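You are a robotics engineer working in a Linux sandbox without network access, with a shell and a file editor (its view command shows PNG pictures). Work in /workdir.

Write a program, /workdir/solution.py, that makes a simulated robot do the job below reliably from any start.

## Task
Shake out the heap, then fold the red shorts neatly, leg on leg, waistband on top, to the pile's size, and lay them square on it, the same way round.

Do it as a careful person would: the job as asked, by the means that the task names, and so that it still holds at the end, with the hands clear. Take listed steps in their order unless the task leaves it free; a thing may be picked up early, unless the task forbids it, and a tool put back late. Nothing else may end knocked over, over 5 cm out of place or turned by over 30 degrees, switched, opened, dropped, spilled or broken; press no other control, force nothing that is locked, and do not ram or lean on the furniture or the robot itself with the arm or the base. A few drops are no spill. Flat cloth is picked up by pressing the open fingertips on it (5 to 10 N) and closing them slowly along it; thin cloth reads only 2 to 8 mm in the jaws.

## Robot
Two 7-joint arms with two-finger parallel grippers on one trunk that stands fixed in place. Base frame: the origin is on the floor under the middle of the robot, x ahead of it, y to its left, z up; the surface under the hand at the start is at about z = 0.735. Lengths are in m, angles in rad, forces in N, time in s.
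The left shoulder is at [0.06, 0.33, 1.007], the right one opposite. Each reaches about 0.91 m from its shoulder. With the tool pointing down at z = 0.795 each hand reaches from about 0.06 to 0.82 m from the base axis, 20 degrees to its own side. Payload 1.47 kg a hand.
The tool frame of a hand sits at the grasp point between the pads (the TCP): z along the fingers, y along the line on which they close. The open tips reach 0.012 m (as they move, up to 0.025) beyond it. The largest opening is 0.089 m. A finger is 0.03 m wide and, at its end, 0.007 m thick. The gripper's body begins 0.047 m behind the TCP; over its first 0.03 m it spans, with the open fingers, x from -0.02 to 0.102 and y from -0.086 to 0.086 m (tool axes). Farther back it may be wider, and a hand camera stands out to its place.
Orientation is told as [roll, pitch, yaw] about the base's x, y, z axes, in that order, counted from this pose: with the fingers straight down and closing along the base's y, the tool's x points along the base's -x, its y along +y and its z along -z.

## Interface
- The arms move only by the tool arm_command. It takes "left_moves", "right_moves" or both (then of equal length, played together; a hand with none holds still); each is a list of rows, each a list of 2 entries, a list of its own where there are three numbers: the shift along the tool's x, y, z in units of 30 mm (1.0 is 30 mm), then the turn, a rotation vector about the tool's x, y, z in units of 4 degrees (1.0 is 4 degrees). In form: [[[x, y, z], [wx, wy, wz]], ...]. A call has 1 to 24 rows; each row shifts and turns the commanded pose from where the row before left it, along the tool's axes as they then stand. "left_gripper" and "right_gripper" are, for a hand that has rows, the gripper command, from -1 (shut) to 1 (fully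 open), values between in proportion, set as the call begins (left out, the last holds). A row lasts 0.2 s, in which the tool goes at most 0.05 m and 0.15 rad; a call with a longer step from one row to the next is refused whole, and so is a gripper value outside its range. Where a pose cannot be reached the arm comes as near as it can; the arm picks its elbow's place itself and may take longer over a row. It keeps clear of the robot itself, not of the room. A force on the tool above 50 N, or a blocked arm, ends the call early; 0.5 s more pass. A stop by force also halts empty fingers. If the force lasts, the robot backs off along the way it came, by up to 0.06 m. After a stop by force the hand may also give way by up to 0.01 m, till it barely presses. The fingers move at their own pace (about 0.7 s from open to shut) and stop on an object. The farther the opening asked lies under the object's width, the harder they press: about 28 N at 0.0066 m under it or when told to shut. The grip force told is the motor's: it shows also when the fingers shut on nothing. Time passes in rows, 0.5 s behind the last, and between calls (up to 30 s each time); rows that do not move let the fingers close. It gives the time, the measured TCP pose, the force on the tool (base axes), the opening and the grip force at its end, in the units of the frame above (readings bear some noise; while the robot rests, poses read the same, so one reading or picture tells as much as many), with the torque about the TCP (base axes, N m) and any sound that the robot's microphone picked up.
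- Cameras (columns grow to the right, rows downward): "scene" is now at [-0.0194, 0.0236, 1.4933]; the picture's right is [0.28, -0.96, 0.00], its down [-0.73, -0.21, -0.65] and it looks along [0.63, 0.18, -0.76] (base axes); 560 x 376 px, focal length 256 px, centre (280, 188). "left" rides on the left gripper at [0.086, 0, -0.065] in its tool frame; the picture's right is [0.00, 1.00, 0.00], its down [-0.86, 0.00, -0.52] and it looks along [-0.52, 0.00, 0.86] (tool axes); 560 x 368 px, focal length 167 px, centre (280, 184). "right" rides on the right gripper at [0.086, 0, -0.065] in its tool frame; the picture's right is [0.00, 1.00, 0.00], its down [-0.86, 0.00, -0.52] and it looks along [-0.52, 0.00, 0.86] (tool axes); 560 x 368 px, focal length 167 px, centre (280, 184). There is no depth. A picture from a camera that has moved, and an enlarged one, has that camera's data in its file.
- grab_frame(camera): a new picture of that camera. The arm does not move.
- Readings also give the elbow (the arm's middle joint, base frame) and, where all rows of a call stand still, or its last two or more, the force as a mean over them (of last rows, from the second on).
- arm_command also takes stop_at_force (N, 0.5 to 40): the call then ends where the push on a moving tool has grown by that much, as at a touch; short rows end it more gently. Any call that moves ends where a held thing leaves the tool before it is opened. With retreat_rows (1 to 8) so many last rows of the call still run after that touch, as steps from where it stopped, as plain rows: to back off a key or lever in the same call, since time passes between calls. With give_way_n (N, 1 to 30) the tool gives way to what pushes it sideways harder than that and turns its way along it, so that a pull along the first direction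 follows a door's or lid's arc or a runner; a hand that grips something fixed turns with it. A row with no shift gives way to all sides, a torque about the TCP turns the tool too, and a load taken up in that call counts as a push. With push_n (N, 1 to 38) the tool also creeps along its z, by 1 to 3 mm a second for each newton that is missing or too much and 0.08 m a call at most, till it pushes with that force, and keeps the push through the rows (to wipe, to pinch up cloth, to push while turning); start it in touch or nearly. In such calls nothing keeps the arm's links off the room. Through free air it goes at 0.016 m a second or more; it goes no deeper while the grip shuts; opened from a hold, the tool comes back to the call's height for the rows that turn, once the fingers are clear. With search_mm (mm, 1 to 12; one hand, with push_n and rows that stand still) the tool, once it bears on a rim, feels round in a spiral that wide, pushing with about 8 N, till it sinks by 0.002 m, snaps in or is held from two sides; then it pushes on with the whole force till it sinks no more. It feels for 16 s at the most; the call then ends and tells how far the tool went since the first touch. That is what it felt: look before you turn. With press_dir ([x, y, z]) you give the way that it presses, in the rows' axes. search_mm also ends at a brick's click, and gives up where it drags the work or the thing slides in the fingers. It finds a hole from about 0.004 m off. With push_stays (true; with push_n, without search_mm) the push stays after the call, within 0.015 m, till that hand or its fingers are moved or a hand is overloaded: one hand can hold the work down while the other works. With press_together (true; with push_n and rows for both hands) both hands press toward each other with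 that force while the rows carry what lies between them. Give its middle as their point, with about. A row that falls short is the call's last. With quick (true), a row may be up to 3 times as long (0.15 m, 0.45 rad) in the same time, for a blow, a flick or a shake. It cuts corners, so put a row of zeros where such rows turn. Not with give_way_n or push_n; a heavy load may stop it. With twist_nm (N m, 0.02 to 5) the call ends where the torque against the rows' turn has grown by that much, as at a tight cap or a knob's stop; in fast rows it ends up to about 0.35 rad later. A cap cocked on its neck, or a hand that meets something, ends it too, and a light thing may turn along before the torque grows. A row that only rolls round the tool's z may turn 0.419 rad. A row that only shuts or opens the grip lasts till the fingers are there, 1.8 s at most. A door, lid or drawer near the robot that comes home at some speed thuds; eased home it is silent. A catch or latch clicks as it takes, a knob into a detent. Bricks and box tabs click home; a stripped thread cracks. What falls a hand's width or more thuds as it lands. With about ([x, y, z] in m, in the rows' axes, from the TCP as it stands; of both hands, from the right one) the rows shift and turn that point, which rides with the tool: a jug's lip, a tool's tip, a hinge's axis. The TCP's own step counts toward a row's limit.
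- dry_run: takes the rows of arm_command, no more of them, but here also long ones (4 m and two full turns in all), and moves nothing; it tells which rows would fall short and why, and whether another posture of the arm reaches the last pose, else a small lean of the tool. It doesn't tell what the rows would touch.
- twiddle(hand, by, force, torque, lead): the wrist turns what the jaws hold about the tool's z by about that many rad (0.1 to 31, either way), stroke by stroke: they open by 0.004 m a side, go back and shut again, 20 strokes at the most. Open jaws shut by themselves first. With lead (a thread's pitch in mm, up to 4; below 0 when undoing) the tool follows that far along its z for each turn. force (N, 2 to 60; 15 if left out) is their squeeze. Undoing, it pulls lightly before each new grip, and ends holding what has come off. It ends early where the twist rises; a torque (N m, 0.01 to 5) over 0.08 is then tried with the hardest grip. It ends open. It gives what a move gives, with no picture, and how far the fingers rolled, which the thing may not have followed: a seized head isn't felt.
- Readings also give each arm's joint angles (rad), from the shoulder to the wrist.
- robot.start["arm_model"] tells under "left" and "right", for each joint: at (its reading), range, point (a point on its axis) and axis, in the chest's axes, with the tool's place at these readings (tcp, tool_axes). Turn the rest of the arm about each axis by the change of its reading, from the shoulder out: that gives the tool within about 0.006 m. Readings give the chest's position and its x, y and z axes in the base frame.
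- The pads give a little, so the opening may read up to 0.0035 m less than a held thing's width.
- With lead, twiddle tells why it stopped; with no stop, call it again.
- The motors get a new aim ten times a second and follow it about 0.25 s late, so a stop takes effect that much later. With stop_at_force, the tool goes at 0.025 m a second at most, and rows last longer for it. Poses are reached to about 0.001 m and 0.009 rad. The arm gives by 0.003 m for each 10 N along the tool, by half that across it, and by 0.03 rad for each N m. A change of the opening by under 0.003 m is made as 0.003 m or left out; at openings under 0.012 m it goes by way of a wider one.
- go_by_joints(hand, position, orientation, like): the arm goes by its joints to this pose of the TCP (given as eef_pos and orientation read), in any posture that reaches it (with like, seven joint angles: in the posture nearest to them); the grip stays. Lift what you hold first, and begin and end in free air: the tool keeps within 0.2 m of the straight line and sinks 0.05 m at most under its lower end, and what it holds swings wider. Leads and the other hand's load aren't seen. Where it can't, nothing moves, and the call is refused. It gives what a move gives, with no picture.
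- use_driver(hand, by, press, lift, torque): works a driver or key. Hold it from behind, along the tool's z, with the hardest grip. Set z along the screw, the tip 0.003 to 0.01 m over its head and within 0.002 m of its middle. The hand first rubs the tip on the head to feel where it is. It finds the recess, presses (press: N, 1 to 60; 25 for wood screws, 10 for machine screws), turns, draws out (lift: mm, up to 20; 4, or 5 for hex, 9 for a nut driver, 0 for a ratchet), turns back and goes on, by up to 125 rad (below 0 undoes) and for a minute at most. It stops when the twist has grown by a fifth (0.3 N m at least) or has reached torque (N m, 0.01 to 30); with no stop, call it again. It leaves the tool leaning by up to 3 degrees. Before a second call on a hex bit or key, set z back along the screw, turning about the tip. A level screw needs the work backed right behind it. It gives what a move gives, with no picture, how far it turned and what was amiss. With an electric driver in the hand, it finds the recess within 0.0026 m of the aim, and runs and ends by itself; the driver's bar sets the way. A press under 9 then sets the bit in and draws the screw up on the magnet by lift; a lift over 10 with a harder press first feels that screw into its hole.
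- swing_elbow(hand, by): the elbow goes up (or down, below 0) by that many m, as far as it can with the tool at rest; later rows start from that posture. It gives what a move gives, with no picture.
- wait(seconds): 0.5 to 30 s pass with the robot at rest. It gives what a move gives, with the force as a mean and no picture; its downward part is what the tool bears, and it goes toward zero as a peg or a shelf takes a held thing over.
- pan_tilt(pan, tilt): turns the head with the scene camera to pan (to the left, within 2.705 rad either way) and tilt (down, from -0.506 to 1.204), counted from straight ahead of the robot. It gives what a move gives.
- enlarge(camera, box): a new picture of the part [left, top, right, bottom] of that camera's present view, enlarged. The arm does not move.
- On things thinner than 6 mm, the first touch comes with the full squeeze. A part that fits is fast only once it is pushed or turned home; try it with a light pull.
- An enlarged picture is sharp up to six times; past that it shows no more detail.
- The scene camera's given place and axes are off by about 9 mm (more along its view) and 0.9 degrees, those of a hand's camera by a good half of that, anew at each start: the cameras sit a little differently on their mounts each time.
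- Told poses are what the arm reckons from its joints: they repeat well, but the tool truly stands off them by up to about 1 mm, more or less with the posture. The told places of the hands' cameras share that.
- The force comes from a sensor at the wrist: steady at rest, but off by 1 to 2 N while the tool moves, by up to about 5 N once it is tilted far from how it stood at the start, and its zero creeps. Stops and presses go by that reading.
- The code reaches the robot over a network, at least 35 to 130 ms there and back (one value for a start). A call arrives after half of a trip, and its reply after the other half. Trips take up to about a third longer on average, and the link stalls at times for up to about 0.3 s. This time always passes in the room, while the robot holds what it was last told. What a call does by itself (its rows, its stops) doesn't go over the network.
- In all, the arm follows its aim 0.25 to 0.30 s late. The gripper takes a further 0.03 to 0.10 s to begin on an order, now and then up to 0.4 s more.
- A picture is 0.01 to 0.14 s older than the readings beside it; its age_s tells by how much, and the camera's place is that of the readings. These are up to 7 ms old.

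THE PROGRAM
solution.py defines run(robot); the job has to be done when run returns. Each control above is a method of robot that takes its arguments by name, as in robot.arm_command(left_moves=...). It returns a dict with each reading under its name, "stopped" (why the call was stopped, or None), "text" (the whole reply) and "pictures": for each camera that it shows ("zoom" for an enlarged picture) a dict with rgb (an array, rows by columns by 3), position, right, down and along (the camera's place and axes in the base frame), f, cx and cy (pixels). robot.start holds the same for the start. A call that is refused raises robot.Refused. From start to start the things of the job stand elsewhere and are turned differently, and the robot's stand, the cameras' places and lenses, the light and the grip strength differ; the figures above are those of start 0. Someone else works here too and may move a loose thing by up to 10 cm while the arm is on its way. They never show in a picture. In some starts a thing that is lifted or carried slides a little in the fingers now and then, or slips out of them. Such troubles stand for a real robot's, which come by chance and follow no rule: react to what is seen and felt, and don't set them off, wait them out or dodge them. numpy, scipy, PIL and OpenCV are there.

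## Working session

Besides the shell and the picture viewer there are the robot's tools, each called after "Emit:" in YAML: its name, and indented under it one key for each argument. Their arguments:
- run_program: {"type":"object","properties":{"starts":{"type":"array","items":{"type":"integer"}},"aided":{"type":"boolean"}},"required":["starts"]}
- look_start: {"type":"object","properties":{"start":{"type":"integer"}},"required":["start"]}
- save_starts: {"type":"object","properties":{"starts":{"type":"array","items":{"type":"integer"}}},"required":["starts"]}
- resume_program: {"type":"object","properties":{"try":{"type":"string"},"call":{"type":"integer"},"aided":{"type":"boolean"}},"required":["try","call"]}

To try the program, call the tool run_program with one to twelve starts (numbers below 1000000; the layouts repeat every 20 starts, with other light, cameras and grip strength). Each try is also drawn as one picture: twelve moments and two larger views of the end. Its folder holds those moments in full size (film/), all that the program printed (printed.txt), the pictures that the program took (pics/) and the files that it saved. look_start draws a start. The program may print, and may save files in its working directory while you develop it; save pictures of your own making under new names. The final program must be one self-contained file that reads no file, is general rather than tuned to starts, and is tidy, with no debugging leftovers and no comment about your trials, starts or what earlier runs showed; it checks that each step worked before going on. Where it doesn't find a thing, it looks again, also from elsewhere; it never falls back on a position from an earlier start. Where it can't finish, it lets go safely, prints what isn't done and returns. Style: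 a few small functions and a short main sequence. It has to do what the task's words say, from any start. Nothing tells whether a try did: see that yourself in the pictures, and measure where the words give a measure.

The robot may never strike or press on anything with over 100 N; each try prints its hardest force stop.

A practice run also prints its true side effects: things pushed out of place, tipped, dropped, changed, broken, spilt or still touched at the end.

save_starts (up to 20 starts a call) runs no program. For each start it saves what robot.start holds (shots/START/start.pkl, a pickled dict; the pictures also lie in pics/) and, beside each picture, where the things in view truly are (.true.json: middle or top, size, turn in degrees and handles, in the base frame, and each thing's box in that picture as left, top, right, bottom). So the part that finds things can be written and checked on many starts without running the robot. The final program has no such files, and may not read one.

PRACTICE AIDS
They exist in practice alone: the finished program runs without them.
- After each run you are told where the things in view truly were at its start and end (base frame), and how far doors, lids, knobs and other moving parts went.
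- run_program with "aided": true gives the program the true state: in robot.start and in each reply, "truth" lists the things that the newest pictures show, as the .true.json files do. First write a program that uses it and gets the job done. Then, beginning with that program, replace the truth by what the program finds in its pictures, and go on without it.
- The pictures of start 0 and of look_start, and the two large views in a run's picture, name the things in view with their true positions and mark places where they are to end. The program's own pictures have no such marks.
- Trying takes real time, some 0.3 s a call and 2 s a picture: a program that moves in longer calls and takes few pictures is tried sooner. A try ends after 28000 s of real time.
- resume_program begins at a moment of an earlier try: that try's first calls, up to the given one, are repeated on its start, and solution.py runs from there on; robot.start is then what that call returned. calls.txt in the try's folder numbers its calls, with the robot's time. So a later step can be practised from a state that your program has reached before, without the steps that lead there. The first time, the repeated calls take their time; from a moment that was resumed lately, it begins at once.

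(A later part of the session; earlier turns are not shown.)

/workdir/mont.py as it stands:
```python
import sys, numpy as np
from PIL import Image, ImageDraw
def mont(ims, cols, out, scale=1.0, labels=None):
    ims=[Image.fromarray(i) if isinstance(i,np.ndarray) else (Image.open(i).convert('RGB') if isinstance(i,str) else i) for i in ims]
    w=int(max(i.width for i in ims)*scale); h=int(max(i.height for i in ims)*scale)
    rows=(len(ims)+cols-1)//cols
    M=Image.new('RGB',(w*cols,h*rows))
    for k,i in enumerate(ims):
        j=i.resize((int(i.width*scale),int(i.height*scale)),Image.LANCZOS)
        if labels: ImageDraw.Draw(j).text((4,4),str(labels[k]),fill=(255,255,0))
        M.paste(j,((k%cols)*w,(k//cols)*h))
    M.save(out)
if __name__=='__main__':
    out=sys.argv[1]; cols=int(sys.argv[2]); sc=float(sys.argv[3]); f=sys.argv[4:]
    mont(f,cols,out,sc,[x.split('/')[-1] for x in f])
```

View /workdir/view/a.png

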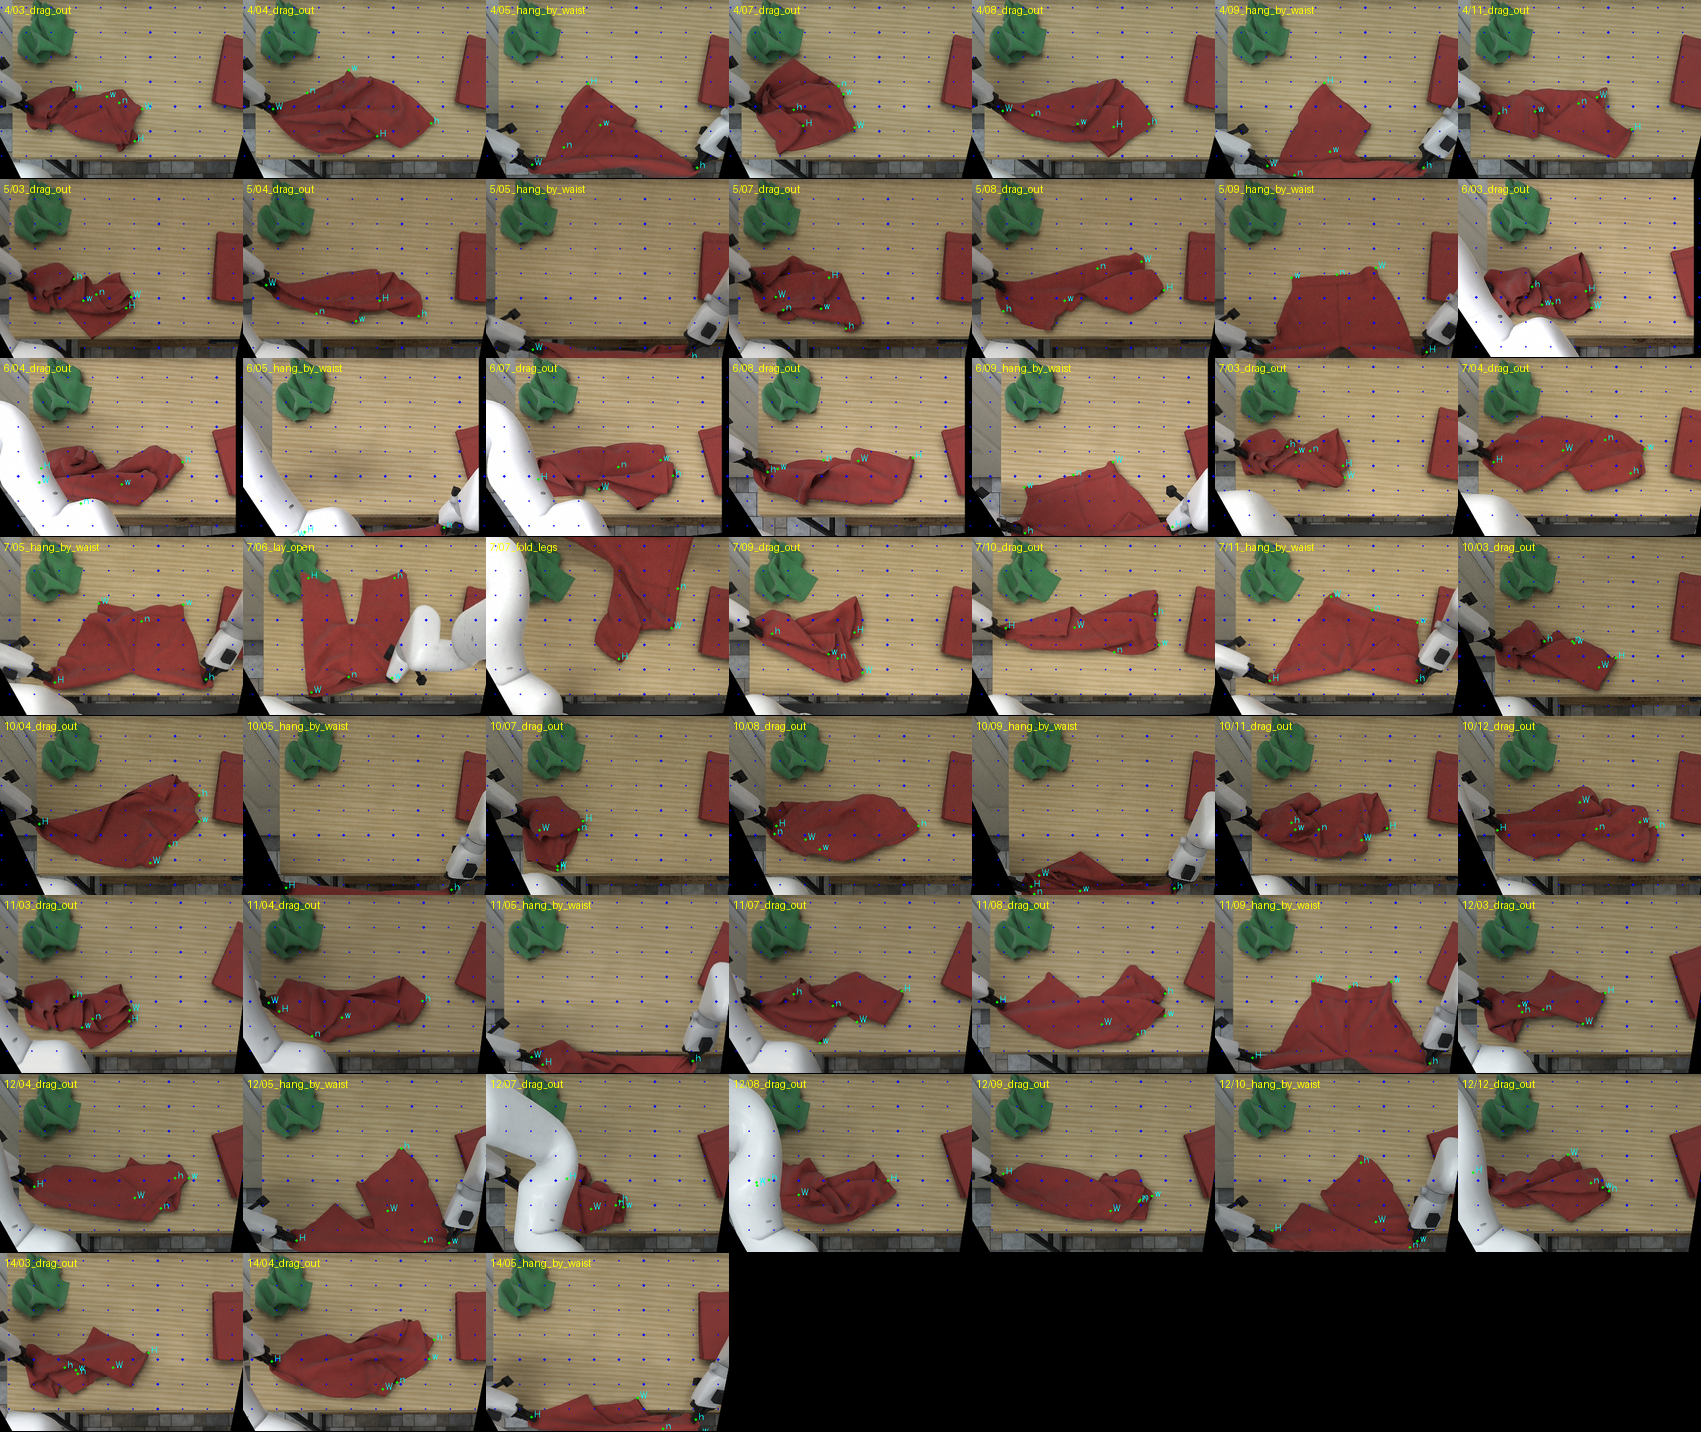

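```bash
cd /workdir; ls; wc -l core.py dev.py mock.py; cat core.py
```

```text
__pycache__
build.sh
core.py
dev.py
geo.py
layouts.pkl
lib0.py
lib1.py
m0.txt
m1.txt
mock.py
mont.py
pics
runs
shots
showlooks.py
sl.py
solution.py
start0
t_cal.py
t_lay.py
t_table.py
t_vis.py
view
vis1.py
  554 core.py
   54 dev.py
   93 mock.py
  701 total
"""Shake out the red shorts, fold them leg on leg and crosswise, and lay them on their pile."""
import itertools

import cv2
import numpy as np
from scipy.optimize import least_squares
from scipy.spatial.transform import Rotation

HANDS = ("left", "right")
SIDE = {"left": 1, "right": -1}
SHOULDER = {hand: np.array([0.06, 0.33 * SIDE[hand], 1.007]) for hand in HANDS}
TABLE, PILE_TOP = 0.735, 0.767
LENGTH, HALF_WAIST, HALF_HEM = 0.465, 0.19, 0.30
OPEN, SHUT = 0.3, -1.0


class Setback(Exception):
    """A step did not work out."""


def require(condition, otherwise):
    if not condition:
        raise Setback(otherwise)


def heading(angle):
    return np.array([np.cos(angle), np.sin(angle)])


def bearing(vector):
    return np.arctan2(vector[1], vector[0])


def wrap(angle, middle=0.0):
    return (angle - middle + np.pi) % (2 * np.pi) - np.pi + middle


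# Arms. A pose is [x, y, z, yaw, lean along x, lean along y]; at yaw 0 the hand's camera is on the far side.

def attitude(pose):
    return Rotation.from_rotvec([pose[5], -pose[4], 0]) * Rotation.from_euler("xz", [np.pi, pose[3]])


def overreach(hand, poses, longest=0.61):
    """How far the wrist would lie outside the shell round the shoulder that it can reach."""
    tilt = np.linalg.norm(poses[:, 4:], axis=1, keepdims=True)
    axis = np.hstack([poses[:, 4:] * np.sinc(tilt / np.pi), -np.cos(tilt)])
    wrist = poses[:, :3] - 0.247 * axis - SHOULDER[hand]
    along = (wrist * axis).sum(1)
    span = np.hypot(along, np.linalg.norm(np.cross(wrist, axis), axis=1) - 0.076)
    return np.maximum(span - longest, 0.28 - span).clip(0)


LEANS = np.array([[0, 0, 0, 0, a, b] for a in np.arange(-60, 61) for b in np.arange(-60, 61)]) * 0.03


def within_reach(hand, pose):
    """The pose, leaned by as little as brings it within reach."""
    if overreach(hand, pose[None], 0.63)[0] == 0 and pose[2] < TABLE + 0.16:
        return pose
    poses = pose + LEANS
    return poses[np.argmin(np.linalg.norm(LEANS, axis=1) + 60 * overreach(hand, poses))]


def pinch_pose(hand, z, spot, yaw, slack, lean=0.0):
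    """A pose with both fingertips level at spot, turned from yaw by at most slack."""
    turn, tilt = (a.ravel() for a in np.meshgrid(np.linspace(-slack, slack, 21), np.arange(-0.45, 0.86, 0.05)))
    poses = np.array([[*spot, z, yaw + a, *(b * heading(yaw + a))] for a, b in zip(turn, tilt)])
    miss = overreach(hand, poses, 0.628) + (abs(poses[:, 3] - bearing(spot - SHOULDER[hand][:2])) > 2.6)
    best = np.argmin(abs(turn) + 0.8 * abs(tilt - lean) + 100 * miss)
    require(miss[best] < 0.008, "the cloth lies out of reach")
    return poses[best]


class Arms:
    def __init__(self, robot):
        self.robot, self.now, self.holding = robot, robot.start, set()

    def place(self, hand):
        return np.array(self.now[hand + "_eef_pos"])

    def axes(self, hand):
        return Rotation.from_euler("xyz", self.now[hand + "_orientation"]) * Rotation.from_euler("y", np.pi)

    def pose(self, hand):
        place, finger = self.place(hand), self.axes(hand).apply([0, 0, 1])
        lean = np.arccos(np.clip(-finger[2], -1, 1)) * heading(bearing(finger))
        yaw = bearing((Rotation.from_rotvec([-lean[1], lean[0], 0]) * self.axes(hand)).apply([1, 0, 0]))
        wound = bearing(place - SHOULDER[hand]) + SIDE[hand] * self.now[hand + "_joint angles"][6]
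        return np.array([*place, wrap(yaw, wound), *lean])

    def raised(self, hand, by):
        return self.pose(hand) + [0, 0, by, 0, 0, 0]

    def width(self):
        return np.linalg.norm(self.place("left") - self.place("right"))

    def send(self, rows, grip=None, **options):
        """One call with these rows for each hand; notes any cloth that has left the fingers."""
        for hand in rows:
            options[hand + "_moves"] = rows[hand]
            if grip is not None:
                options[hand + "_gripper"] = float(grip)
        self.now = self.robot.arm_command(**options)
        lost = {hand for hand in self.holding if self.now[hand + "_opening"] < 0.001}
        self.holding -= lost
        require(not lost, "the cloth slipped from the fingers")

    def stay(self, hands, rows=1, **options):
        self.send({hand: [[[0, 0, 0], [0, 0, 0]]] * rows for hand in hands}, **options)

    def trace(self, ways, step):
        """Poses for each hand, one a row, along straight lines through the waypoints."""
        hands = list(ways[0])
        goal = np.array([self.pose(hand) for hand in hands])
        path = [goal]
        for way in ways:
            start, goal = goal, np.array([way[hand] for hand in hands], float)
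            for coarse in between(start, goal, step, 0.12):
                leaned = np.array([within_reach(hand, pose) for hand, pose in zip(hands, coarse)])
                path += between(path[-1], leaned, 0.048, 0.145)
        return {hand: [poses[i] for poses in path[1:]] for i, hand in enumerate(hands)}

    def rows(self, hand, poses):
        place, axes, rows = self.place(hand), self.axes(hand), []
        for pose in poses:
            shift, turn = axes.inv().apply(pose[:3] - place), (axes.inv() * attitude(pose)).as_rotvec()
            shift *= min(1, 0.0495 / max(np.linalg.norm(shift), 1e-9))
            turn *= min(1, 0.149 / max(np.linalg.norm(turn), 1e-9))
            rows.append([(shift / 0.03).tolist(), (turn / np.radians(4)).tolist()])
            place, axes = place + axes.apply(shift), axes * Rotation.from_rotvec(turn)
        return rows

    def move(self, *ways, step=0.045, **options):
        """Go through the waypoints, each {hand: pose}, and make sure of having arrived."""
        path = self.trace(ways, step)
        for first in range(0, len(next(iter(path.values()))), 24):
            part = {hand: poses[first:first + 24] for hand, poses in path.items()}
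            self.send({hand: self.rows(hand, poses) for hand, poses in part.items()}, **options)
            if "stop_at_force" in options and self.now["stopped"]:
                return
            require(all(np.linalg.norm(self.place(hand) - poses[-1][:3]) < 0.03 for hand, poses in part.items()),
                    "an arm did not get through")

    def shake(self, by):
        rows = {}
        for hand in self.holding:
            shift, rest = self.axes(hand).inv().apply(by) / 0.03, [0, 0, 0]
            rows[hand] = [[shift.tolist(), rest], [rest, rest], [(-shift).tolist(), rest], [rest, rest]] * 2
        self.send(rows, quick=True)

    def pinch(self, spots, opening=OPEN, floor=TABLE):
        """Press the open fingertips on the cloth and close them along it; spots: {hand: (place, yaw, slack)}."""
        poses = {hand: pinch_pose(hand, floor + 0.024, *spot) for hand, spot in spots.items()}
        above = {hand: pose + [0, 0, 0.11, 0, 0, 0] for hand, pose in poses.items()}
        near = {hand: pose - [*attitude(pose).apply([0, 0, 0.018]), 0, 0, 0] for hand, pose in poses.items()}
        self.move({hand: self.raised(hand, max(0, floor + 0.13 - self.place(hand)[2])) for hand in poses},
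                  above, near, grip=opening)
        for _ in range(3):
            self.stay(poses, 5, push_n=7)
            if all(self.now[hand + "_wrist_force"][2] > 3.5 for hand in poses):
                break
        for grip in ((opening + SHUT) / 2, SHUT):
            self.stay(poses, grip=grip, push_n=7)
        self.holding |= {hand for hand in poses if self.now[hand + "_opening"] > 0.001}
        require(self.holding >= set(poses), "the fingers missed the cloth")

    def let_go(self, hands, opening=OPEN):
        self.holding -= set(hands)
        self.stay(hands, grip=opening)

    def park(self, hands=HANDS):
        """Take empty hands up and out of the head camera's view."""
        self.move({hand: self.raised(hand, max(0, 0.9 - self.place(hand)[2])) for hand in hands},
                  {hand: [0.33, 0.6 * SIDE[hand], 1.02, 0, 0, 0] for hand in hands}, grip=OPEN)


def between(start, goal, step, turn):
    """Even steps from start to goal, for several poses at once."""
    change = goal - start
    turning = abs(change[:, 3]) + np.linalg.norm(change[:, 4:], axis=1)
    count = int(np.ceil(max(np.linalg.norm(change[:, :3], axis=1).max() / step, turning.max() / turn) - 1e-6))
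    return [start + change * (k + 1) / max(count, 1) for k in range(max(count, 1))]


# Pictures. Masks are maps of the table seen from straight above.

CELL = 0.0025
MAP_Y, MAP_X = np.meshgrid(0.9 - CELL * np.arange(720), 1.1 - CELL * np.arange(400))


def project(camera, points):
    ray = np.asarray(points, float) - camera["position"]
    across = np.stack([ray @ camera["right"], ray @ camera["down"]], -1)
    return [camera["cx"], camera["cy"]] + camera["f"] * across / (ray @ camera["along"])[..., None]


def corrected(camera, error):
    turn = Rotation.from_rotvec(error[3:]).as_matrix()
    return dict(camera, position=camera["position"] + error[:3],
                **{axis: turn @ camera[axis] for axis in ("right", "down", "along")})


def from_above(camera, z):
    pixel = project(camera, np.dstack([MAP_X, MAP_Y, np.full_like(MAP_X, z)])).astype(np.float32) - 0.5
    return cv2.remap(cv2.GaussianBlur(camera["rgb"], (0, 0), 0.7), pixel, None, cv2.INTER_LINEAR).astype(np.float32)


def disc(radius):
    return cv2.getStructuringElement(cv2.MORPH_ELLIPSE, (2 * round(radius / CELL) + 1,) * 2)


def red(top):
    mask = ((top[..., 1] < 0.58 * top[..., 0]) & (top[..., 2] < 0.7 * top[..., 0]) & (top[..., 0] > 25)).astype(np.uint8)
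    return cv2.morphologyEx(cv2.morphologyEx(mask, cv2.MORPH_CLOSE, disc(0.003)), cv2.MORPH_OPEN, disc(0.005))


def patches(mask, least):
    """The connected parts of at least that area, largest first."""
    _, labels, stats, _ = cv2.connectedComponentsWithStats(mask)
    return [(labels == i).astype(np.uint8) for i in 1 + np.argsort(-stats[1:, 4]) if stats[i, 4] * CELL ** 2 >= least]


def points(mask):
    return np.column_stack([MAP_X[mask > 0], MAP_Y[mask > 0]])


def filled(polygon):
    cells = np.round(([0.9, 1.1] - np.asarray(polygon)[:, ::-1]) / CELL * 16).astype(np.int32)
    return cv2.fillPoly(np.zeros(MAP_X.shape, np.uint8), [cells], 1, shift=4)


def corner(mask, angle):
    """The mask's farthest tip in that direction, and the direction from it into the cloth."""
    cloth = points(mask)
    out = cloth @ heading(angle)
    tip = cloth[out > out.max() - 0.004].mean(0)
    return tip, bearing(cloth[np.linalg.norm(cloth - tip, axis=1) < 0.06].mean(0) - tip)


def table_outline(top):
    cloth = red(top) & (abs(MAP_Y) < 0.6)
    ring = cv2.dilate(cloth, disc(0.06)) > cv2.dilate(cloth, disc(0.025))
    smooth = cv2.GaussianBlur(top, (0, 0), 1.5) + 1
    colour = np.dstack([smooth[..., 1:] / smooth[..., :1], np.log(smooth[..., 0])])
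    wood = (abs(colour - np.median(colour[ring], 0)) < [0.06, 0.11, 0.4]).all(-1).astype(np.uint8)
    tops = patches(cv2.morphologyEx(wood, cv2.MORPH_OPEN, disc(0.015)) | cloth, 0.1)
    require(tops, "the table is not in view")
    return cv2.convexHull(points(tops[0]).astype(np.float32))[:, 0]


def finger_end(pixels, direction, depth):
    """How far the pixels reach in that direction, and where the middle of their end lies across it."""
    along, across = pixels @ direction, pixels @ [-direction[1], direction[0]]
    end = across[along > along.max() - depth]
    return np.array([along.max(), (end.min() + end.max()) / 2])


def fingertip_misfit(picture, place, axes):
    """A function of the camera's error: how far the shut fingertips are seen from where they are."""
    at, scale = project(picture, place), picture["f"] / np.linalg.norm(place - picture["position"])
    direction = heading(bearing(project(picture, place + axes.apply([0, 0, 0.01])) - at))
    rgb = cv2.GaussianBlur(picture["rgb"], (0, 0), 1.2).astype(float)
    dark = (rgb.max(-1) < 0.5 * np.percentile(rgb[..., 0], 70)) & (np.ptp(rgb, axis=-1) < 0.25 * rgb.max(-1) + 4)
    dark = cv2.morphologyEx(dark.astype(np.uint8), cv2.MORPH_OPEN, np.ones((7, 7)))
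    count, labels, stats, middles = cv2.connectedComponentsWithStats(dark)
    large = [i for i in range(1, count) if stats[i, 4] > (0.02 * scale) ** 2]
    if not large:
        return lambda error: np.zeros(2)
    finger = min(large, key=lambda i: np.linalg.norm(middles[i] - at + 0.015 * scale * direction))
    seen = finger_end(np.argwhere(labels == finger)[:, ::-1] + 0.5, direction, 0.018 * scale)
    tips = place + axes.apply(list(itertools.product((-0.015, 0.015), (-0.007, 0.007), (0.012, 0.022))))
    return lambda error: (finger_end(project(corrected(picture, error), tips), direction, 0.018 * scale) - seen) / scale


class Scene:
    """What the head camera tells about the table, the pile and the shorts."""

    def __init__(self, robot, arms):
        self.robot, self.error = robot, np.zeros(6)
        robot.pan_tilt(pan=0.1, tilt=0.9)
        self.camera = robot.grab_frame(camera="scene")["pictures"]["scene"]
        self.calibrate(arms)
        arms.park()
        self.survey()

    def zoom(self, low, high):
        box = np.clip([*low, *high], 0, self.camera["rgb"].shape[1::-1] * 2).astype(int).tolist()
        return corrected(self.robot.enlarge(camera="scene", box=box)["pictures"]["zoom"], self.error)

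    def calibrate(self, arms):
        """Find how the camera sits on its mount by showing it the fingertips."""
        misfits = []
        for left, right in (([0.45, 0.42, 0.91], [0.42, -0.02, 0.93]), ([0.62, 0.2, 0.93], [0.6, -0.2, 0.91]),
                            ([0.42, 0.1, 0.93], [0.42, -0.42, 0.91])):
            arms.move({"left": [*left, -1.1, 0.4, -0.8], "right": [*right, 1.1, 0.4, 0.8]}, grip=SHUT)
            for hand in HANDS:
                at = project(self.camera, arms.place(hand) + arms.axes(hand).apply([0, 0, 0.01]))
                misfits.append(fingertip_misfit(self.zoom(at - [47, 31], at + [47, 31]), arms.place(hand), arms.axes(hand)))
        self.error = least_squares(
            lambda error: np.concatenate([error[:3] / 0.006, error[3:] / 0.01] + [f(error) / 0.0015 for f in misfits]),
            np.zeros(6), loss="soft_l1").x

    def survey(self):
        """Find the table and, as the right one of the two red things on it, the pile."""
        top = from_above(corrected(self.robot.grab_frame(camera="scene")["pictures"]["scene"], self.error), TABLE)
        outline = table_outline(top)
        self.table, self.near, self.left = filled(outline), outline[:, 0].min(), outline[:, 1].max()
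        things = patches(red(top) & self.table, 0.01)[:2]
        require(len(things) == 2, "the heap and the pile are not both in view")
        self.pile = min(things, key=lambda thing: points(thing)[:, 1].mean())
        self.pile_left = points(self.pile)[:, 1].max()
        self.measure_pile()

    def view(self, low, high):
        pixels = project(self.camera, [[x, y, TABLE] for x in (low[0], high[0]) for y in (low[1], high[1])])
        return self.zoom(pixels.min(0), pixels.max(0))

    def measure_pile(self):
        """The middle of the pile's folded edge, and the direction from there to its waistband."""
        pile = points(self.pile)
        picture = self.view(pile.min(0) - 0.05, pile.max(0) + 0.05)
        found = patches(red(from_above(picture, TABLE + 0.005)) & red(from_above(picture, PILE_TOP)), 0.02)
        footprint = points(max(found, key=lambda part: (part & self.pile).sum()))
        self.pile_angle = np.radians((cv2.minAreaRect(footprint.astype(np.float32))[2] + 45) % 90 - 45 + 2.3)
        ahead, left = heading(self.pile_angle), heading(self.pile_angle + np.pi / 2)
        self.pile_corner = (footprint @ ahead).min() * ahead + (footprint @ left).max() * left

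    def shorts(self, heights=(0.005,)):
        """The mask of the shorts, as far as they are red when taken to lie at each of these heights."""
        picture = self.view([self.near - 0.02, self.pile_left - 0.1], [self.near + 0.62, self.left])
        mask = self.table & ~cv2.dilate(self.pile, disc(0.01))
        for height in heights:
            mask &= red(from_above(picture, TABLE + height))
        found = patches(mask, 0.005)
        require(found, "the shorts are not in view")
        return found[0]


# The job.

def grasp_heap(arms, scene):
    heap = scene.shorts((0.005, 0.04))
    depth = cv2.distanceTransform(heap, cv2.DIST_L2, 5)
    spot = points(depth > 0.9 * depth.max())
    spot = spot[np.argmin(np.linalg.norm(spot - spot.mean(0), axis=1))]
    pose = pinch_pose("left", TABLE + 0.075, spot, bearing(spot - SHOULDER["left"][:2]), 0.5)
    arms.move({"left": pose + [0, 0, 0.13, 0, 0, 0]}, {"left": pose}, grip=0.4)
    arms.stay(["left"], grip=SHUT)
    if arms.now["left_opening"] > 0.001:
        arms.holding.add("left")
    else:
        arms.pinch({"left": (spot, pose[3], 0.5)})


def drag_out(arms, scene):
    """Let the shorts hang from the left hand, shake them and draw them out along the table; gives their far tip."""
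    x, end = max(scene.near + 0.17, 0.42), min(scene.left - 0.05, scene.pile_left + 0.72)
    arms.move({"left": arms.raised("left", 0.15)}, {"left": [x, end - 0.64, 1.4, 0, 0.5, -0.6]})
    arms.shake([0, 0, -0.07])
    arms.move({"left": [x, end - 0.61, 1.36, 0, 0.4, -0.6]}, {"left": [x, end, TABLE + 0.06, 0, 0, -0.3]})
    return corner(scene.shorts(), -np.pi / 2)


def at_tip(tip, inward, yaw_near):
    """Where and how to pinch a tip of cloth."""
    return tip + 0.018 * heading(inward), wrap(2 * (inward + np.pi / 2), 2 * yaw_near) / 2, 1.0


def hang_by_far_corners(arms, scene):
    """The tip that trails is always a corner, and the tip that trails from a corner is an opposite one."""
    for lay in range(4):
        tip, inward = drag_out(arms, scene)
        if lay and np.linalg.norm(tip - arms.place("left")[:2]) > 0.56:
            return arms.pinch({"right": at_tip(tip, inward, 0)})
        arms.let_go(["left"])
        arms.pinch({"left": at_tip(tip, inward, 0)})
    raise Setback("the shorts stay tangled")


def abreast(x, y, z, width, yaws, lean=0.0, rise=0.0):
    """Both hands across the table, leaning toward each other; the left one higher by rise."""
    return {hand: [x, y + SIDE[hand] * width / 2, z + SIDE[hand] * rise / 2, yaws[hand], lean, -0.5 * SIDE[hand]]
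            for hand in HANDS}


def stretch(arms, x, y, z, yaws, rise=0.0):
    """Lift the shorts by both hands and draw the held edge taut; gives its width."""
    width = np.sqrt(max(arms.width() ** 2 - rise ** 2, 0.03)) - 0.015
    arms.move({hand: arms.raised(hand, 0.1) for hand in HANDS}, abreast(x, y, z, width, yaws, 0.9, rise))
    arms.move({hand: arms.pose(hand) + [0, 0.16 * SIDE[hand], 0, 0, 0, 0] for hand in HANDS}, stop_at_force=4)
    require(arms.now["stopped"], "the cloth does not come taut")
    return arms.place("left")[1] - arms.place("right")[1] - 0.015


def spread(arms, scene, y, depth):
    """Shake the shorts between both hands and lay them out toward the robot."""
    yaws, end = {hand: arms.pose(hand)[3] for hand in HANDS}, max(0.25, scene.near - 0.07)
    top = TABLE + depth + 0.03
    width = stretch(arms, end + 0.3, y, top + 0.04, yaws)
    arms.move(abreast(end + 0.3, y, top + 0.04, width, yaws, 0.9))
    arms.shake([0, 0, -0.07])
    arms.move(abreast(end + depth + 0.03, y, top, width, yaws, 1.0), abreast(end, y, TABLE + 0.06, width, yaws))
    return width


def hang_by_waist(arms, scene):
    """Held by both hem corners, the shorts show their waist corners as two tips side by side."""
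    for _ in range(3):
        width = spread(arms, scene, min(scene.pile_left + 0.34, scene.left - 0.33), 0.44)
        cloth = scene.shorts()
        tips = {hand: corner(cloth, 0.35 * SIDE[hand]) for hand in HANDS}
        if width > 0.58 and np.linalg.norm(tips["left"][0] - tips["right"][0]) > 0.16:
            arms.let_go(HANDS)
            return arms.pinch({hand: at_tip(*tips[hand], SIDE[hand] * np.pi / 2) for hand in HANDS})
        tip, inward = corner(cloth, 0)
        hand = min(HANDS, key=lambda hand: abs(arms.place(hand)[1] - tip[1]))
        arms.let_go([hand])
        arms.pinch({hand: at_tip(tip, inward, 0)})
    raise Setback("the waist corners do not show")


def lay_open(arms, scene):
    width = spread(arms, scene, min(max(scene.pile_left + 0.35, 0.2), scene.left - 0.33), LENGTH)
    require(0.28 < width < 0.42, "the hands do not hold the waistband")
    arms.let_go(["left"])
    arms.park(["left"])
    cloth = scene.shorts()
    require(cloth.sum() * CELL ** 2 > 0.13, "the shorts do not lie open")
    return cloth


def fold_legs(arms, scene, cloth):
    """Hang the shorts from a side seam, lay one leg down away from the robot and the other back onto it."""
    tip, _ = corner(cloth, -0.8)
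    along = bearing(tip - arms.place("right")[:2])
    arms.pinch({"left": (tip - 0.022 * heading(along) + 0.012 * heading(along + np.pi / 2), along, 0.6)})
    yaws, rise = {"left": np.pi / 2, "right": np.pi / 2}, HALF_HEM - HALF_WAIST
    x, y = max(scene.near + 0.03, 0.28), scene.pile_left + 0.275
    middle = (arms.place("left") + arms.place("right"))[:2] / 2
    half = (arms.width() / 2 - 0.02) * heading(0.8)
    arms.move({hand: arms.raised(hand, 0.05) for hand in HANDS},
              {hand: [*([x + 0.2, y] + SIDE[hand] * half), 1.0, 0.8, 0, -0.3 * SIDE[hand]] for hand in HANDS})
    width = stretch(arms, x + 0.1, y, TABLE + 0.58, yaws, rise)
    arms.move(abreast(x + 0.1, y, TABLE + 0.58, width, yaws, 0.9, rise))
    arms.shake([0, 0, -0.06])
    arms.move(abreast(x, y, TABLE + 0.56, width, yaws, 0.4, rise), abreast(x + 0.45, y, TABLE + 0.21, width, yaws, 0.3, rise))
    cloth = scene.shorts()
    hem, waist = corner(cloth, 2.4)[0], corner(cloth, -2.3)[0]
    require(0.42 < np.linalg.norm(hem - waist) < 0.53, "the lower leg does not lie flat")
    seam = heading(bearing(hem - waist))
    goal = {hand: np.array([*((hem + waist) / 2 + SIDE[hand] * seam * np.hypot(width, rise) / 2 + [0.02, 0]),
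                            TABLE + 0.04, np.pi / 2, 0.3, -0.3 * SIDE[hand]]) for hand in HANDS}
    arms.move({hand: pose + [0.03, 0, 0.04, 0, 0, 0] for hand, pose in goal.items()}, goal, step=0.03)
    arms.let_go(HANDS)
    arms.park()


def folded_piece(scene):
    """The shorts folded leg on leg: their points, and the direction along their folded edge to the waistband."""
    cloth = points(scene.shorts((0.003, 0.02)))
    stations = np.arange(cloth[:, 1].min() + 0.05, cloth[:, 1].min() + 0.3, 0.01)
    slope = np.polyfit(stations, [cloth[abs(cloth[:, 1] - s) < 0.004, 0].max() for s in stations], 1)[0]
    return cloth, -np.pi / 2 - np.arctan(slope)


def fold_by_waistband(arms, scene):
    cloth, angle = folded_piece(scene)
    scene.measure_pile()
    ahead, left = heading(angle), heading(angle + np.pi / 2)
    inset = np.percentile(cloth @ left, 99.5) - (cloth @ left).mean()
    spot = (np.percentile(cloth @ ahead, 99.5) - 0.015) * ahead + (cloth @ left).mean() * left
    arms.pinch({"right": (spot, angle + np.pi / 2, 0.1)}, floor=TABLE + 0.008)
    final = scene.pile_angle

    def over(along, height, lean=0.0):
        place = scene.pile_corner - (0.006 + inset) * heading(final + np.pi / 2) + along * heading(final)
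        return {"right": [*place, PILE_TOP + height, final + np.pi / 2, *(lean * heading(final))]}

    arms.move({"right": arms.raised("right", 0.25) + [0, 0.08, 0, 0, 0, 0]}, {"right": arms.raised("right", 0.52)}, over(0.22, 0.5), step=0.04)
    arms.stay(["right"], 6)
    arms.move(over(0.22, 0.46), over(-0.08, 0.22), over(0.2, 0.09), over(0.245, 0.045), step=0.03)
    arms.let_go(["right"])
    arms.park()
    scene.measure_pile()


def fold_onto_pile(arms, scene):
    """Pick the shorts up along the crosswise fold and draw them onto the pile, waistband on top."""
    if scene.pile_left > -0.15 or scene.pile_angle > 0.25:
        return fold_by_waistband(arms, scene)
    cloth, angle = folded_piece(scene)
    scene.measure_pile()
    ahead, left = heading(angle), heading(angle + np.pi / 2)
    fold = np.percentile(cloth @ ahead, 99.5) - 0.268
    edge = cloth[abs(cloth @ ahead - fold) < 0.01] @ left
    ends = {"left": edge.max() - 0.018, "right": edge.min() + 0.024}
    arms.pinch({hand: (fold * ahead + ends[hand] * left, angle + np.pi / 2, 0.1, {"left": 0.1, "right": 0.6}[hand]) for hand in HANDS}, floor=TABLE + 0.008)
    width = arms.width()

    def line(middle, z, direction, lean, inward):
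        across = heading(direction + np.pi / 2)
        return {hand: [*(middle + SIDE[hand] * width / 2 * across), z, direction + np.pi / 2,
                       *(lean * heading(direction) - inward[hand == "right"] * SIDE[hand] * across)] for hand in HANDS}

    start = (arms.place("left") + arms.place("right"))[:2] / 2
    final = scene.pile_angle
    goal = scene.pile_corner - (0.024 + width / 2) * heading(final + np.pi / 2) + 0.02 * heading(final)
    ways = [line(start, TABLE + 0.1, angle, 0, (0.0, 0.6))]
    over = goal + 0.25 * heading(final)
    out = over + width / 2 * heading(final + np.pi / 2) - SHOULDER["left"][:2]
    over -= max(0, np.linalg.norm(out) - 0.875) * heading(bearing(out))
    for k in (0.25, 0.5, 0.75, 1):
        ways.append(line(start + (over - start) * k ** 2, min(TABLE + 0.1 + 0.4 * k, PILE_TOP + 0.29), angle + (final - angle) * min(1, 1.6 * k), 0.8 * k, (0.7 * k, 0.6 - 0.6 * k)))
    arms.move(*ways, step=0.035)
    arms.stay(HANDS, 4)
    arms.move(line(goal + 0.03 * heading(final), PILE_TOP + 0.07, final, 0.45, (0.6, 0)), line(goal, PILE_TOP + 0.04, final, 0.45, (0.6, 0)), step=0.025)
    arms.let_go(HANDS, -0.3)
    arms.move(line(goal - 0.04 * heading(final), PILE_TOP + 0.09, final, 0.3, (0.5, 0)))
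    arms.park()
    scene.measure_pile()


def recover(arms, scene):
    """Put down whatever is still held in the middle of the free table and take the hands away."""
    if len(arms.holding) == 2:
        arms.let_go(["right"])
    arms.park([hand for hand in HANDS if hand not in arms.holding])
    for hand in list(arms.holding):
        x, y = scene.near + 0.24, scene.pile_left + 0.2
        arms.move({hand: arms.raised(hand, max(0, 1.0 - arms.place(hand)[2]))}, {hand: [x, y + 0.05, 1.3, 0, 0, 0]},
                  {hand: [x, y, TABLE + 0.15, 0, 0, 0]})
        arms.let_go([hand])
        arms.park([hand])


def run(robot):
    arms = Arms(robot)
    scene = Scene(robot, arms)
    for _ in range(ATTEMPTS):
        try:
            grasp_heap(arms, scene)
            hang_by_far_corners(arms, scene)
            hang_by_waist(arms, scene)
            fold_legs(arms, scene, lay_open(arms, scene))
            fold_onto_pile(arms, scene)
            return
        except Setback as setback:
            print("Starting over:", setback)
            recover(arms, scene)


ATTEMPTS = 3
VARIANT = 0
```

```bash
cd /workdir; cat dev.py; cat build.sh; cat sl.py; ls runs; ls runs/006_start7
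```

```text
# ---- development wrapper ----
import inspect as _inspect, pickle as _pickle, time as _time, traceback as _tb
_LOG = open('log.txt', 'w'); _T0 = _time.time(); _S = dict(n=0, k=0, truth=None, t=0)
def _log(*a):
    print(*a, file=_LOG, flush=True)
class _Over(Exception): pass
class _Proxy:
    def __init__(s, robot): s._r = robot; s.start = robot.start; s.Refused = robot.Refused; _S['truth'] = robot.start.get('truth'); _S['now'] = robot.start
    def __getattr__(s, name):
        f = getattr(s._r, name)
        def call(**kw):
            tag = '/'.join(x.function for x in _inspect.stack(0)[1:7][::-1] if x.function not in ('run', '_run', 'send', '<module>', 'zoom', 'view', 'wrapped', '_shorts', '_pile') )[-48:]
            if _S['t'] > SIM_LIMIT: raise _Over()
            r = f(**kw); _S['n'] += 1
            if r.get('truth'): _S['truth'] = r['truth']
            if 'left_eef_pos' in r:
                _S['t'] = r['t'] - s.start['t']; _S['now'] = r
                a = Arms(s); a.now = r
                _log(f"#{_S['n']} [{tag}] t={r['t']} w={_time.time()-_T0:.0f}", *[f"{h[0]}:{np.round(a.pose(h),3).tolist()} F={r[h+'_wrist_force']} op={r[h+'_opening']}" for h in HANDS], (r.get('stopped') or '')[:150])
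                _log('        q', np.round(r['left_joint angles'], 1).tolist(), np.round(r['right_joint angles'], 1).tolist())
            else: _log(f"#{_S['n']} [{tag}] {name}")
            if name == 'enlarge': _S['zoom'] = r['pictures']['zoom']
            return r
        return call
def _keep(self, name, mask=None):
    _S['k'] += 1
    t = _S['truth'] or []
    for x in t:
        if 'football' in x['name']: _log('     truth', {k: v for k, v in x.items() if k in ('own_corners', 'neck', 'lies_open', 'top_z')})
    _log('     pile', [(x['centre'], x['yaw']) for x in t if 'folded' in x['name']])
    _pickle.dump(dict(cam=corrected(_S['zoom'], self.error), truth=t, mask=None if mask is None else np.packbits(mask), n=_S['n'],
                      now={k: v for k, v in _S['now'].items() if k not in ('pictures', 'truth', 'text')},
                      scene={k: (np.packbits(v) if k in ('table', 'pile') else v) for k, v in vars(self).items() if k not in ('robot', 'camera')}),
                 open(f"look{_S['k']:02d}_{name}.pkl", 'wb'))
_shorts0, _pile0 = Scene.shorts, Scene.measure_pile
def _shorts(self, *a, **k):
    m = None
    try:
        m = _shorts0(self, *a, **k); return m
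    finally: _keep(self, _inspect.stack(0)[1].function, m)
def _pile(self, *a, **k):
    try: return _pile0(self, *a, **k)
    finally: _keep(self, 'pile')
Scene.shorts, Scene.measure_pile = _shorts, _pile
_init0 = Setback.__init__
def _init(self, *a): _log('!!! SETBACK', *a); _init0(self, *a)
Setback.__init__ = _init
_run = run
def run(robot):
    try: _run(_Proxy(robot)); print('returned at', _S['t'])
    except _Over: print('time limit')
    except Exception: _log(_tb.format_exc()); print(_tb.format_exc()[-400:])
#!/bin/bash
cd /workdir; (cat core.py; echo "SIM_LIMIT = ${1:-330}"; cat dev.py) > solution.py; python3 -m py_compile solution.py && echo built
"""montage of the logged looks: sl.py cols scale globs..."""
import sys,glob,pickle,numpy as np,cv2,geo
from mont import mont
def onplane(c,uv,z):
    uv=np.asarray(uv,float); d=c['along']+(uv[...,:1]-c['cx'])/c['f']*c['right']+(uv[...,1:]-c['cy'])/c['f']*c['down']
    return c['position']+d*((z-c['position'][2])/d[...,2:])
def crop(d,res=0.0025,pile=False):
    s=d['scene']; box=(s['near']-0.08,s['near']+0.64,s['pile_left']-0.12,s['pile_left']+0.86); z=0.74
    if pile:
        c=s['pile_corner']; box=(c[0]-0.14,c[0]+0.40,c[1]-0.48,c[1]+0.255); res=res*0.75; z=0.767
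    o=geo.top(d['cam'],*box,res,z=z,grid=0.1)
    t=[t for t in d['truth'] if 'football' in t['name']]
    if t:
        for n,p in zip(['H','h','w','W','n'],t[0]['own_corners']+[t[0]['neck']]):
            q=onplane(d['cam'],geo.project(d['cam'],p),z)
            u=(int((box[3]-q[1])/res),int((box[1]-q[0])/res)); cv2.circle(o,u,2,(0,255,0),-1); cv2.putText(o,n,(u[0]+4,u[1]),0,0.5,(0,255,255),1)
    return o
if __name__=='__main__':
    f=[x for a in sys.argv[3:] for x in sorted(glob.glob(a))]
    if not any('pile' in a for a in sys.argv[3:]): f=[x for x in f if not(('01_pile' in x) or 'grasp_heap' in x)]
    mont([crop(pickle.load(open(x,'rb')),pile=x.endswith('_pile.pkl')) for x in f],int(sys.argv[1]),'view/a.png',float(sys.argv[2]),[x[9:-4].replace('start','').replace('look','') for x in f])
002_start1
003_start0
004_start0
004_start1
004_start4
005_start0
005_start1
005_start10
005_start12
005_start2
005_start3
005_start4
005_start5
005_start6
005_start7
005_start8
005_start9
006_start0
006_start1
006_start10
006_start11
006_start12
006_start14
006_start2
006_start3
006_start4
006_start5
006_start6
006_start7
calls.txt
film
film.png
log.txt
look01_pile.pkl
look02_grasp_heap.pkl
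look03_drag_out.pkl
look04_drag_out.pkl
look05_hang_by_waist.pkl
look06_lay_open.pkl
look07_fold_legs.pkl
look08_grasp_heap.pkl
look09_drag_out.pkl
look10_drag_out.pkl
look11_hang_by_waist.pkl
pics
printed.txt
solution.py
```

```bash
cd /workdir; python3 sl.py 2 1.5 'runs/006_start7/look0[4567]*.pkl'; grep -n "truth\|SETBACK" runs/006_start7/log.txt | cut -c1-330; cat geo.py
```

```text
22:     truth {'top_z': 0.855, 'own_corners': [[0.38, 0.029, 0.736], [0.385, -0.089, 0.736], [0.494, -0.103, 0.739], [0.521, 0.046, 0.738]], 'lies_open': 0.18, 'neck': [0.45, -0.058, 0.736]}
25:     truth {'top_z': 0.855, 'own_corners': [[0.38, 0.029, 0.736], [0.385, -0.089, 0.736], [0.494, -0.103, 0.739], [0.521, 0.046, 0.738]], 'lies_open': 0.18, 'neck': [0.45, -0.058, 0.736]}
38:     truth {'top_z': 0.807, 'own_corners': [[0.401, 0.122, 0.736], [0.457, 0.334, 0.769], [0.432, 0.296, 0.775], [0.344, 0.111, 0.755]], 'lies_open': 0.29, 'neck': [0.442, 0.244, 0.768]}
59:     truth {'top_z': 0.796, 'own_corners': [[0.403, 0.481, 0.76], [0.37, -0.058, 0.736], [0.464, -0.115, 0.744], [0.464, 0.215, 0.737]], 'lies_open': 0.55, 'neck': [0.506, 0.044, 0.738]}
84:     truth {'top_z': 0.804, 'own_corners': [[0.233, 0.397, 0.777], [0.259, -0.196, 0.736], [0.556, -0.1, 0.747], [0.562, 0.236, 0.746]], 'lies_open': 0.66, 'neck': [0.496, 0.066, 0.737]}
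119:     truth {'top_z': 0.797, 'own_corners': [[0.65, 0.364, 0.76], [0.667, 0.026, 0.741], [0.247, 0.035, 0.781], [0.205, 0.359, 0.745]], 'lies_open': 0.71, 'neck': [0.254, 0.202, 0.777]}
146:     truth {'top_z': 1.013, 'own_corners': [[0.33, 0.098, 0.761], [0.749, 0.254, 0.979], [0.733, -0.164, 0.882], [0.461, -0.11, 0.749]], 'lies_open': 0.47, 'neck': [0.61, -0.134, 0.758]}
148:!!! SETBACK the lower leg does not lie flat
162:     truth {'top_z': 0.831, 'own_corners': [[0.323, 0.101, 0.749], [0.46, -0.024, 0.762], [0.396, -0.037, 0.746], [0.424, -0.1, 0.743]], 'lies_open': 0.2, 'neck': [0.389, -0.052, 0.746]}
175:     truth {'top_z': 0.795, 'own_corners': [[0.451, 0.133, 0.736], [0.442, 0.463, 0.741], [0.351, 0.23, 0.762], [0.284, 0.099, 0.746]], 'lies_open': 0.36, 'neck': [0.336, 0.194, 0.756]}
196:     truth {'top_z': 0.789, 'own_corners': [[0.434, 0.469, 0.789], [0.527, -0.102, 0.736], [0.395, -0.116, 0.746], [0.466, 0.221, 0.746]], 'lies_open': 0.41, 'neck': [0.369, 0.065, 0.739]}
221:     truth {'top_z': 0.784, 'own_corners': [[0.237, 0.392, 0.783], [0.249, -0.173, 0.75], [0.491, -0.178, 0.738], [0.589, 0.167, 0.745]], 'lies_open': 0.6, 'neck': [0.541, 0.003, 0.737]}
import numpy as np, cv2, json, pickle
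from PIL import Image
def load(path):
    c=json.load(open(path+'.json')); c={k:(np.array(v) if isinstance(v,list) else v) for k,v in c.items()}
    c['rgb']=np.array(Image.open(path+'.png').convert('RGB')); return c
def project(c,P):
    d=np.asarray(P,float)-c['position']; z=d@c['along']
    return np.stack([c['cx']+c['f']*(d@c['right'])/z,c['cy']+c['f']*(d@c['down'])/z],-1)
def top(c,x0,x1,y0,y1,res,z=0.735,grid=0.1):
    xs=np.arange(x1,x0,-res); ys=np.arange(y1,y0,-res)
    Y,X=np.meshgrid(ys,xs); uv=project(c,np.stack([X,Y,np.full_like(X,z)],-1)).astype(np.float32)
    im=cv2.remap(c['rgb'],uv[...,0]-0.5,uv[...,1]-0.5,cv2.INTER_LINEAR)
    if grid:
        for x in np.arange(np.ceil(x0/grid)*grid,x1,grid):
            for y in np.arange(np.ceil(y0/grid)*grid,y1,grid):
                cv2.circle(im,(int(round((y1-y)/res)),int(round((x1-x)/res))),1 if abs(y)>1e-6 and abs(x-.5)>1e-6 else 2,(0,0,255),-1)
    return im
```

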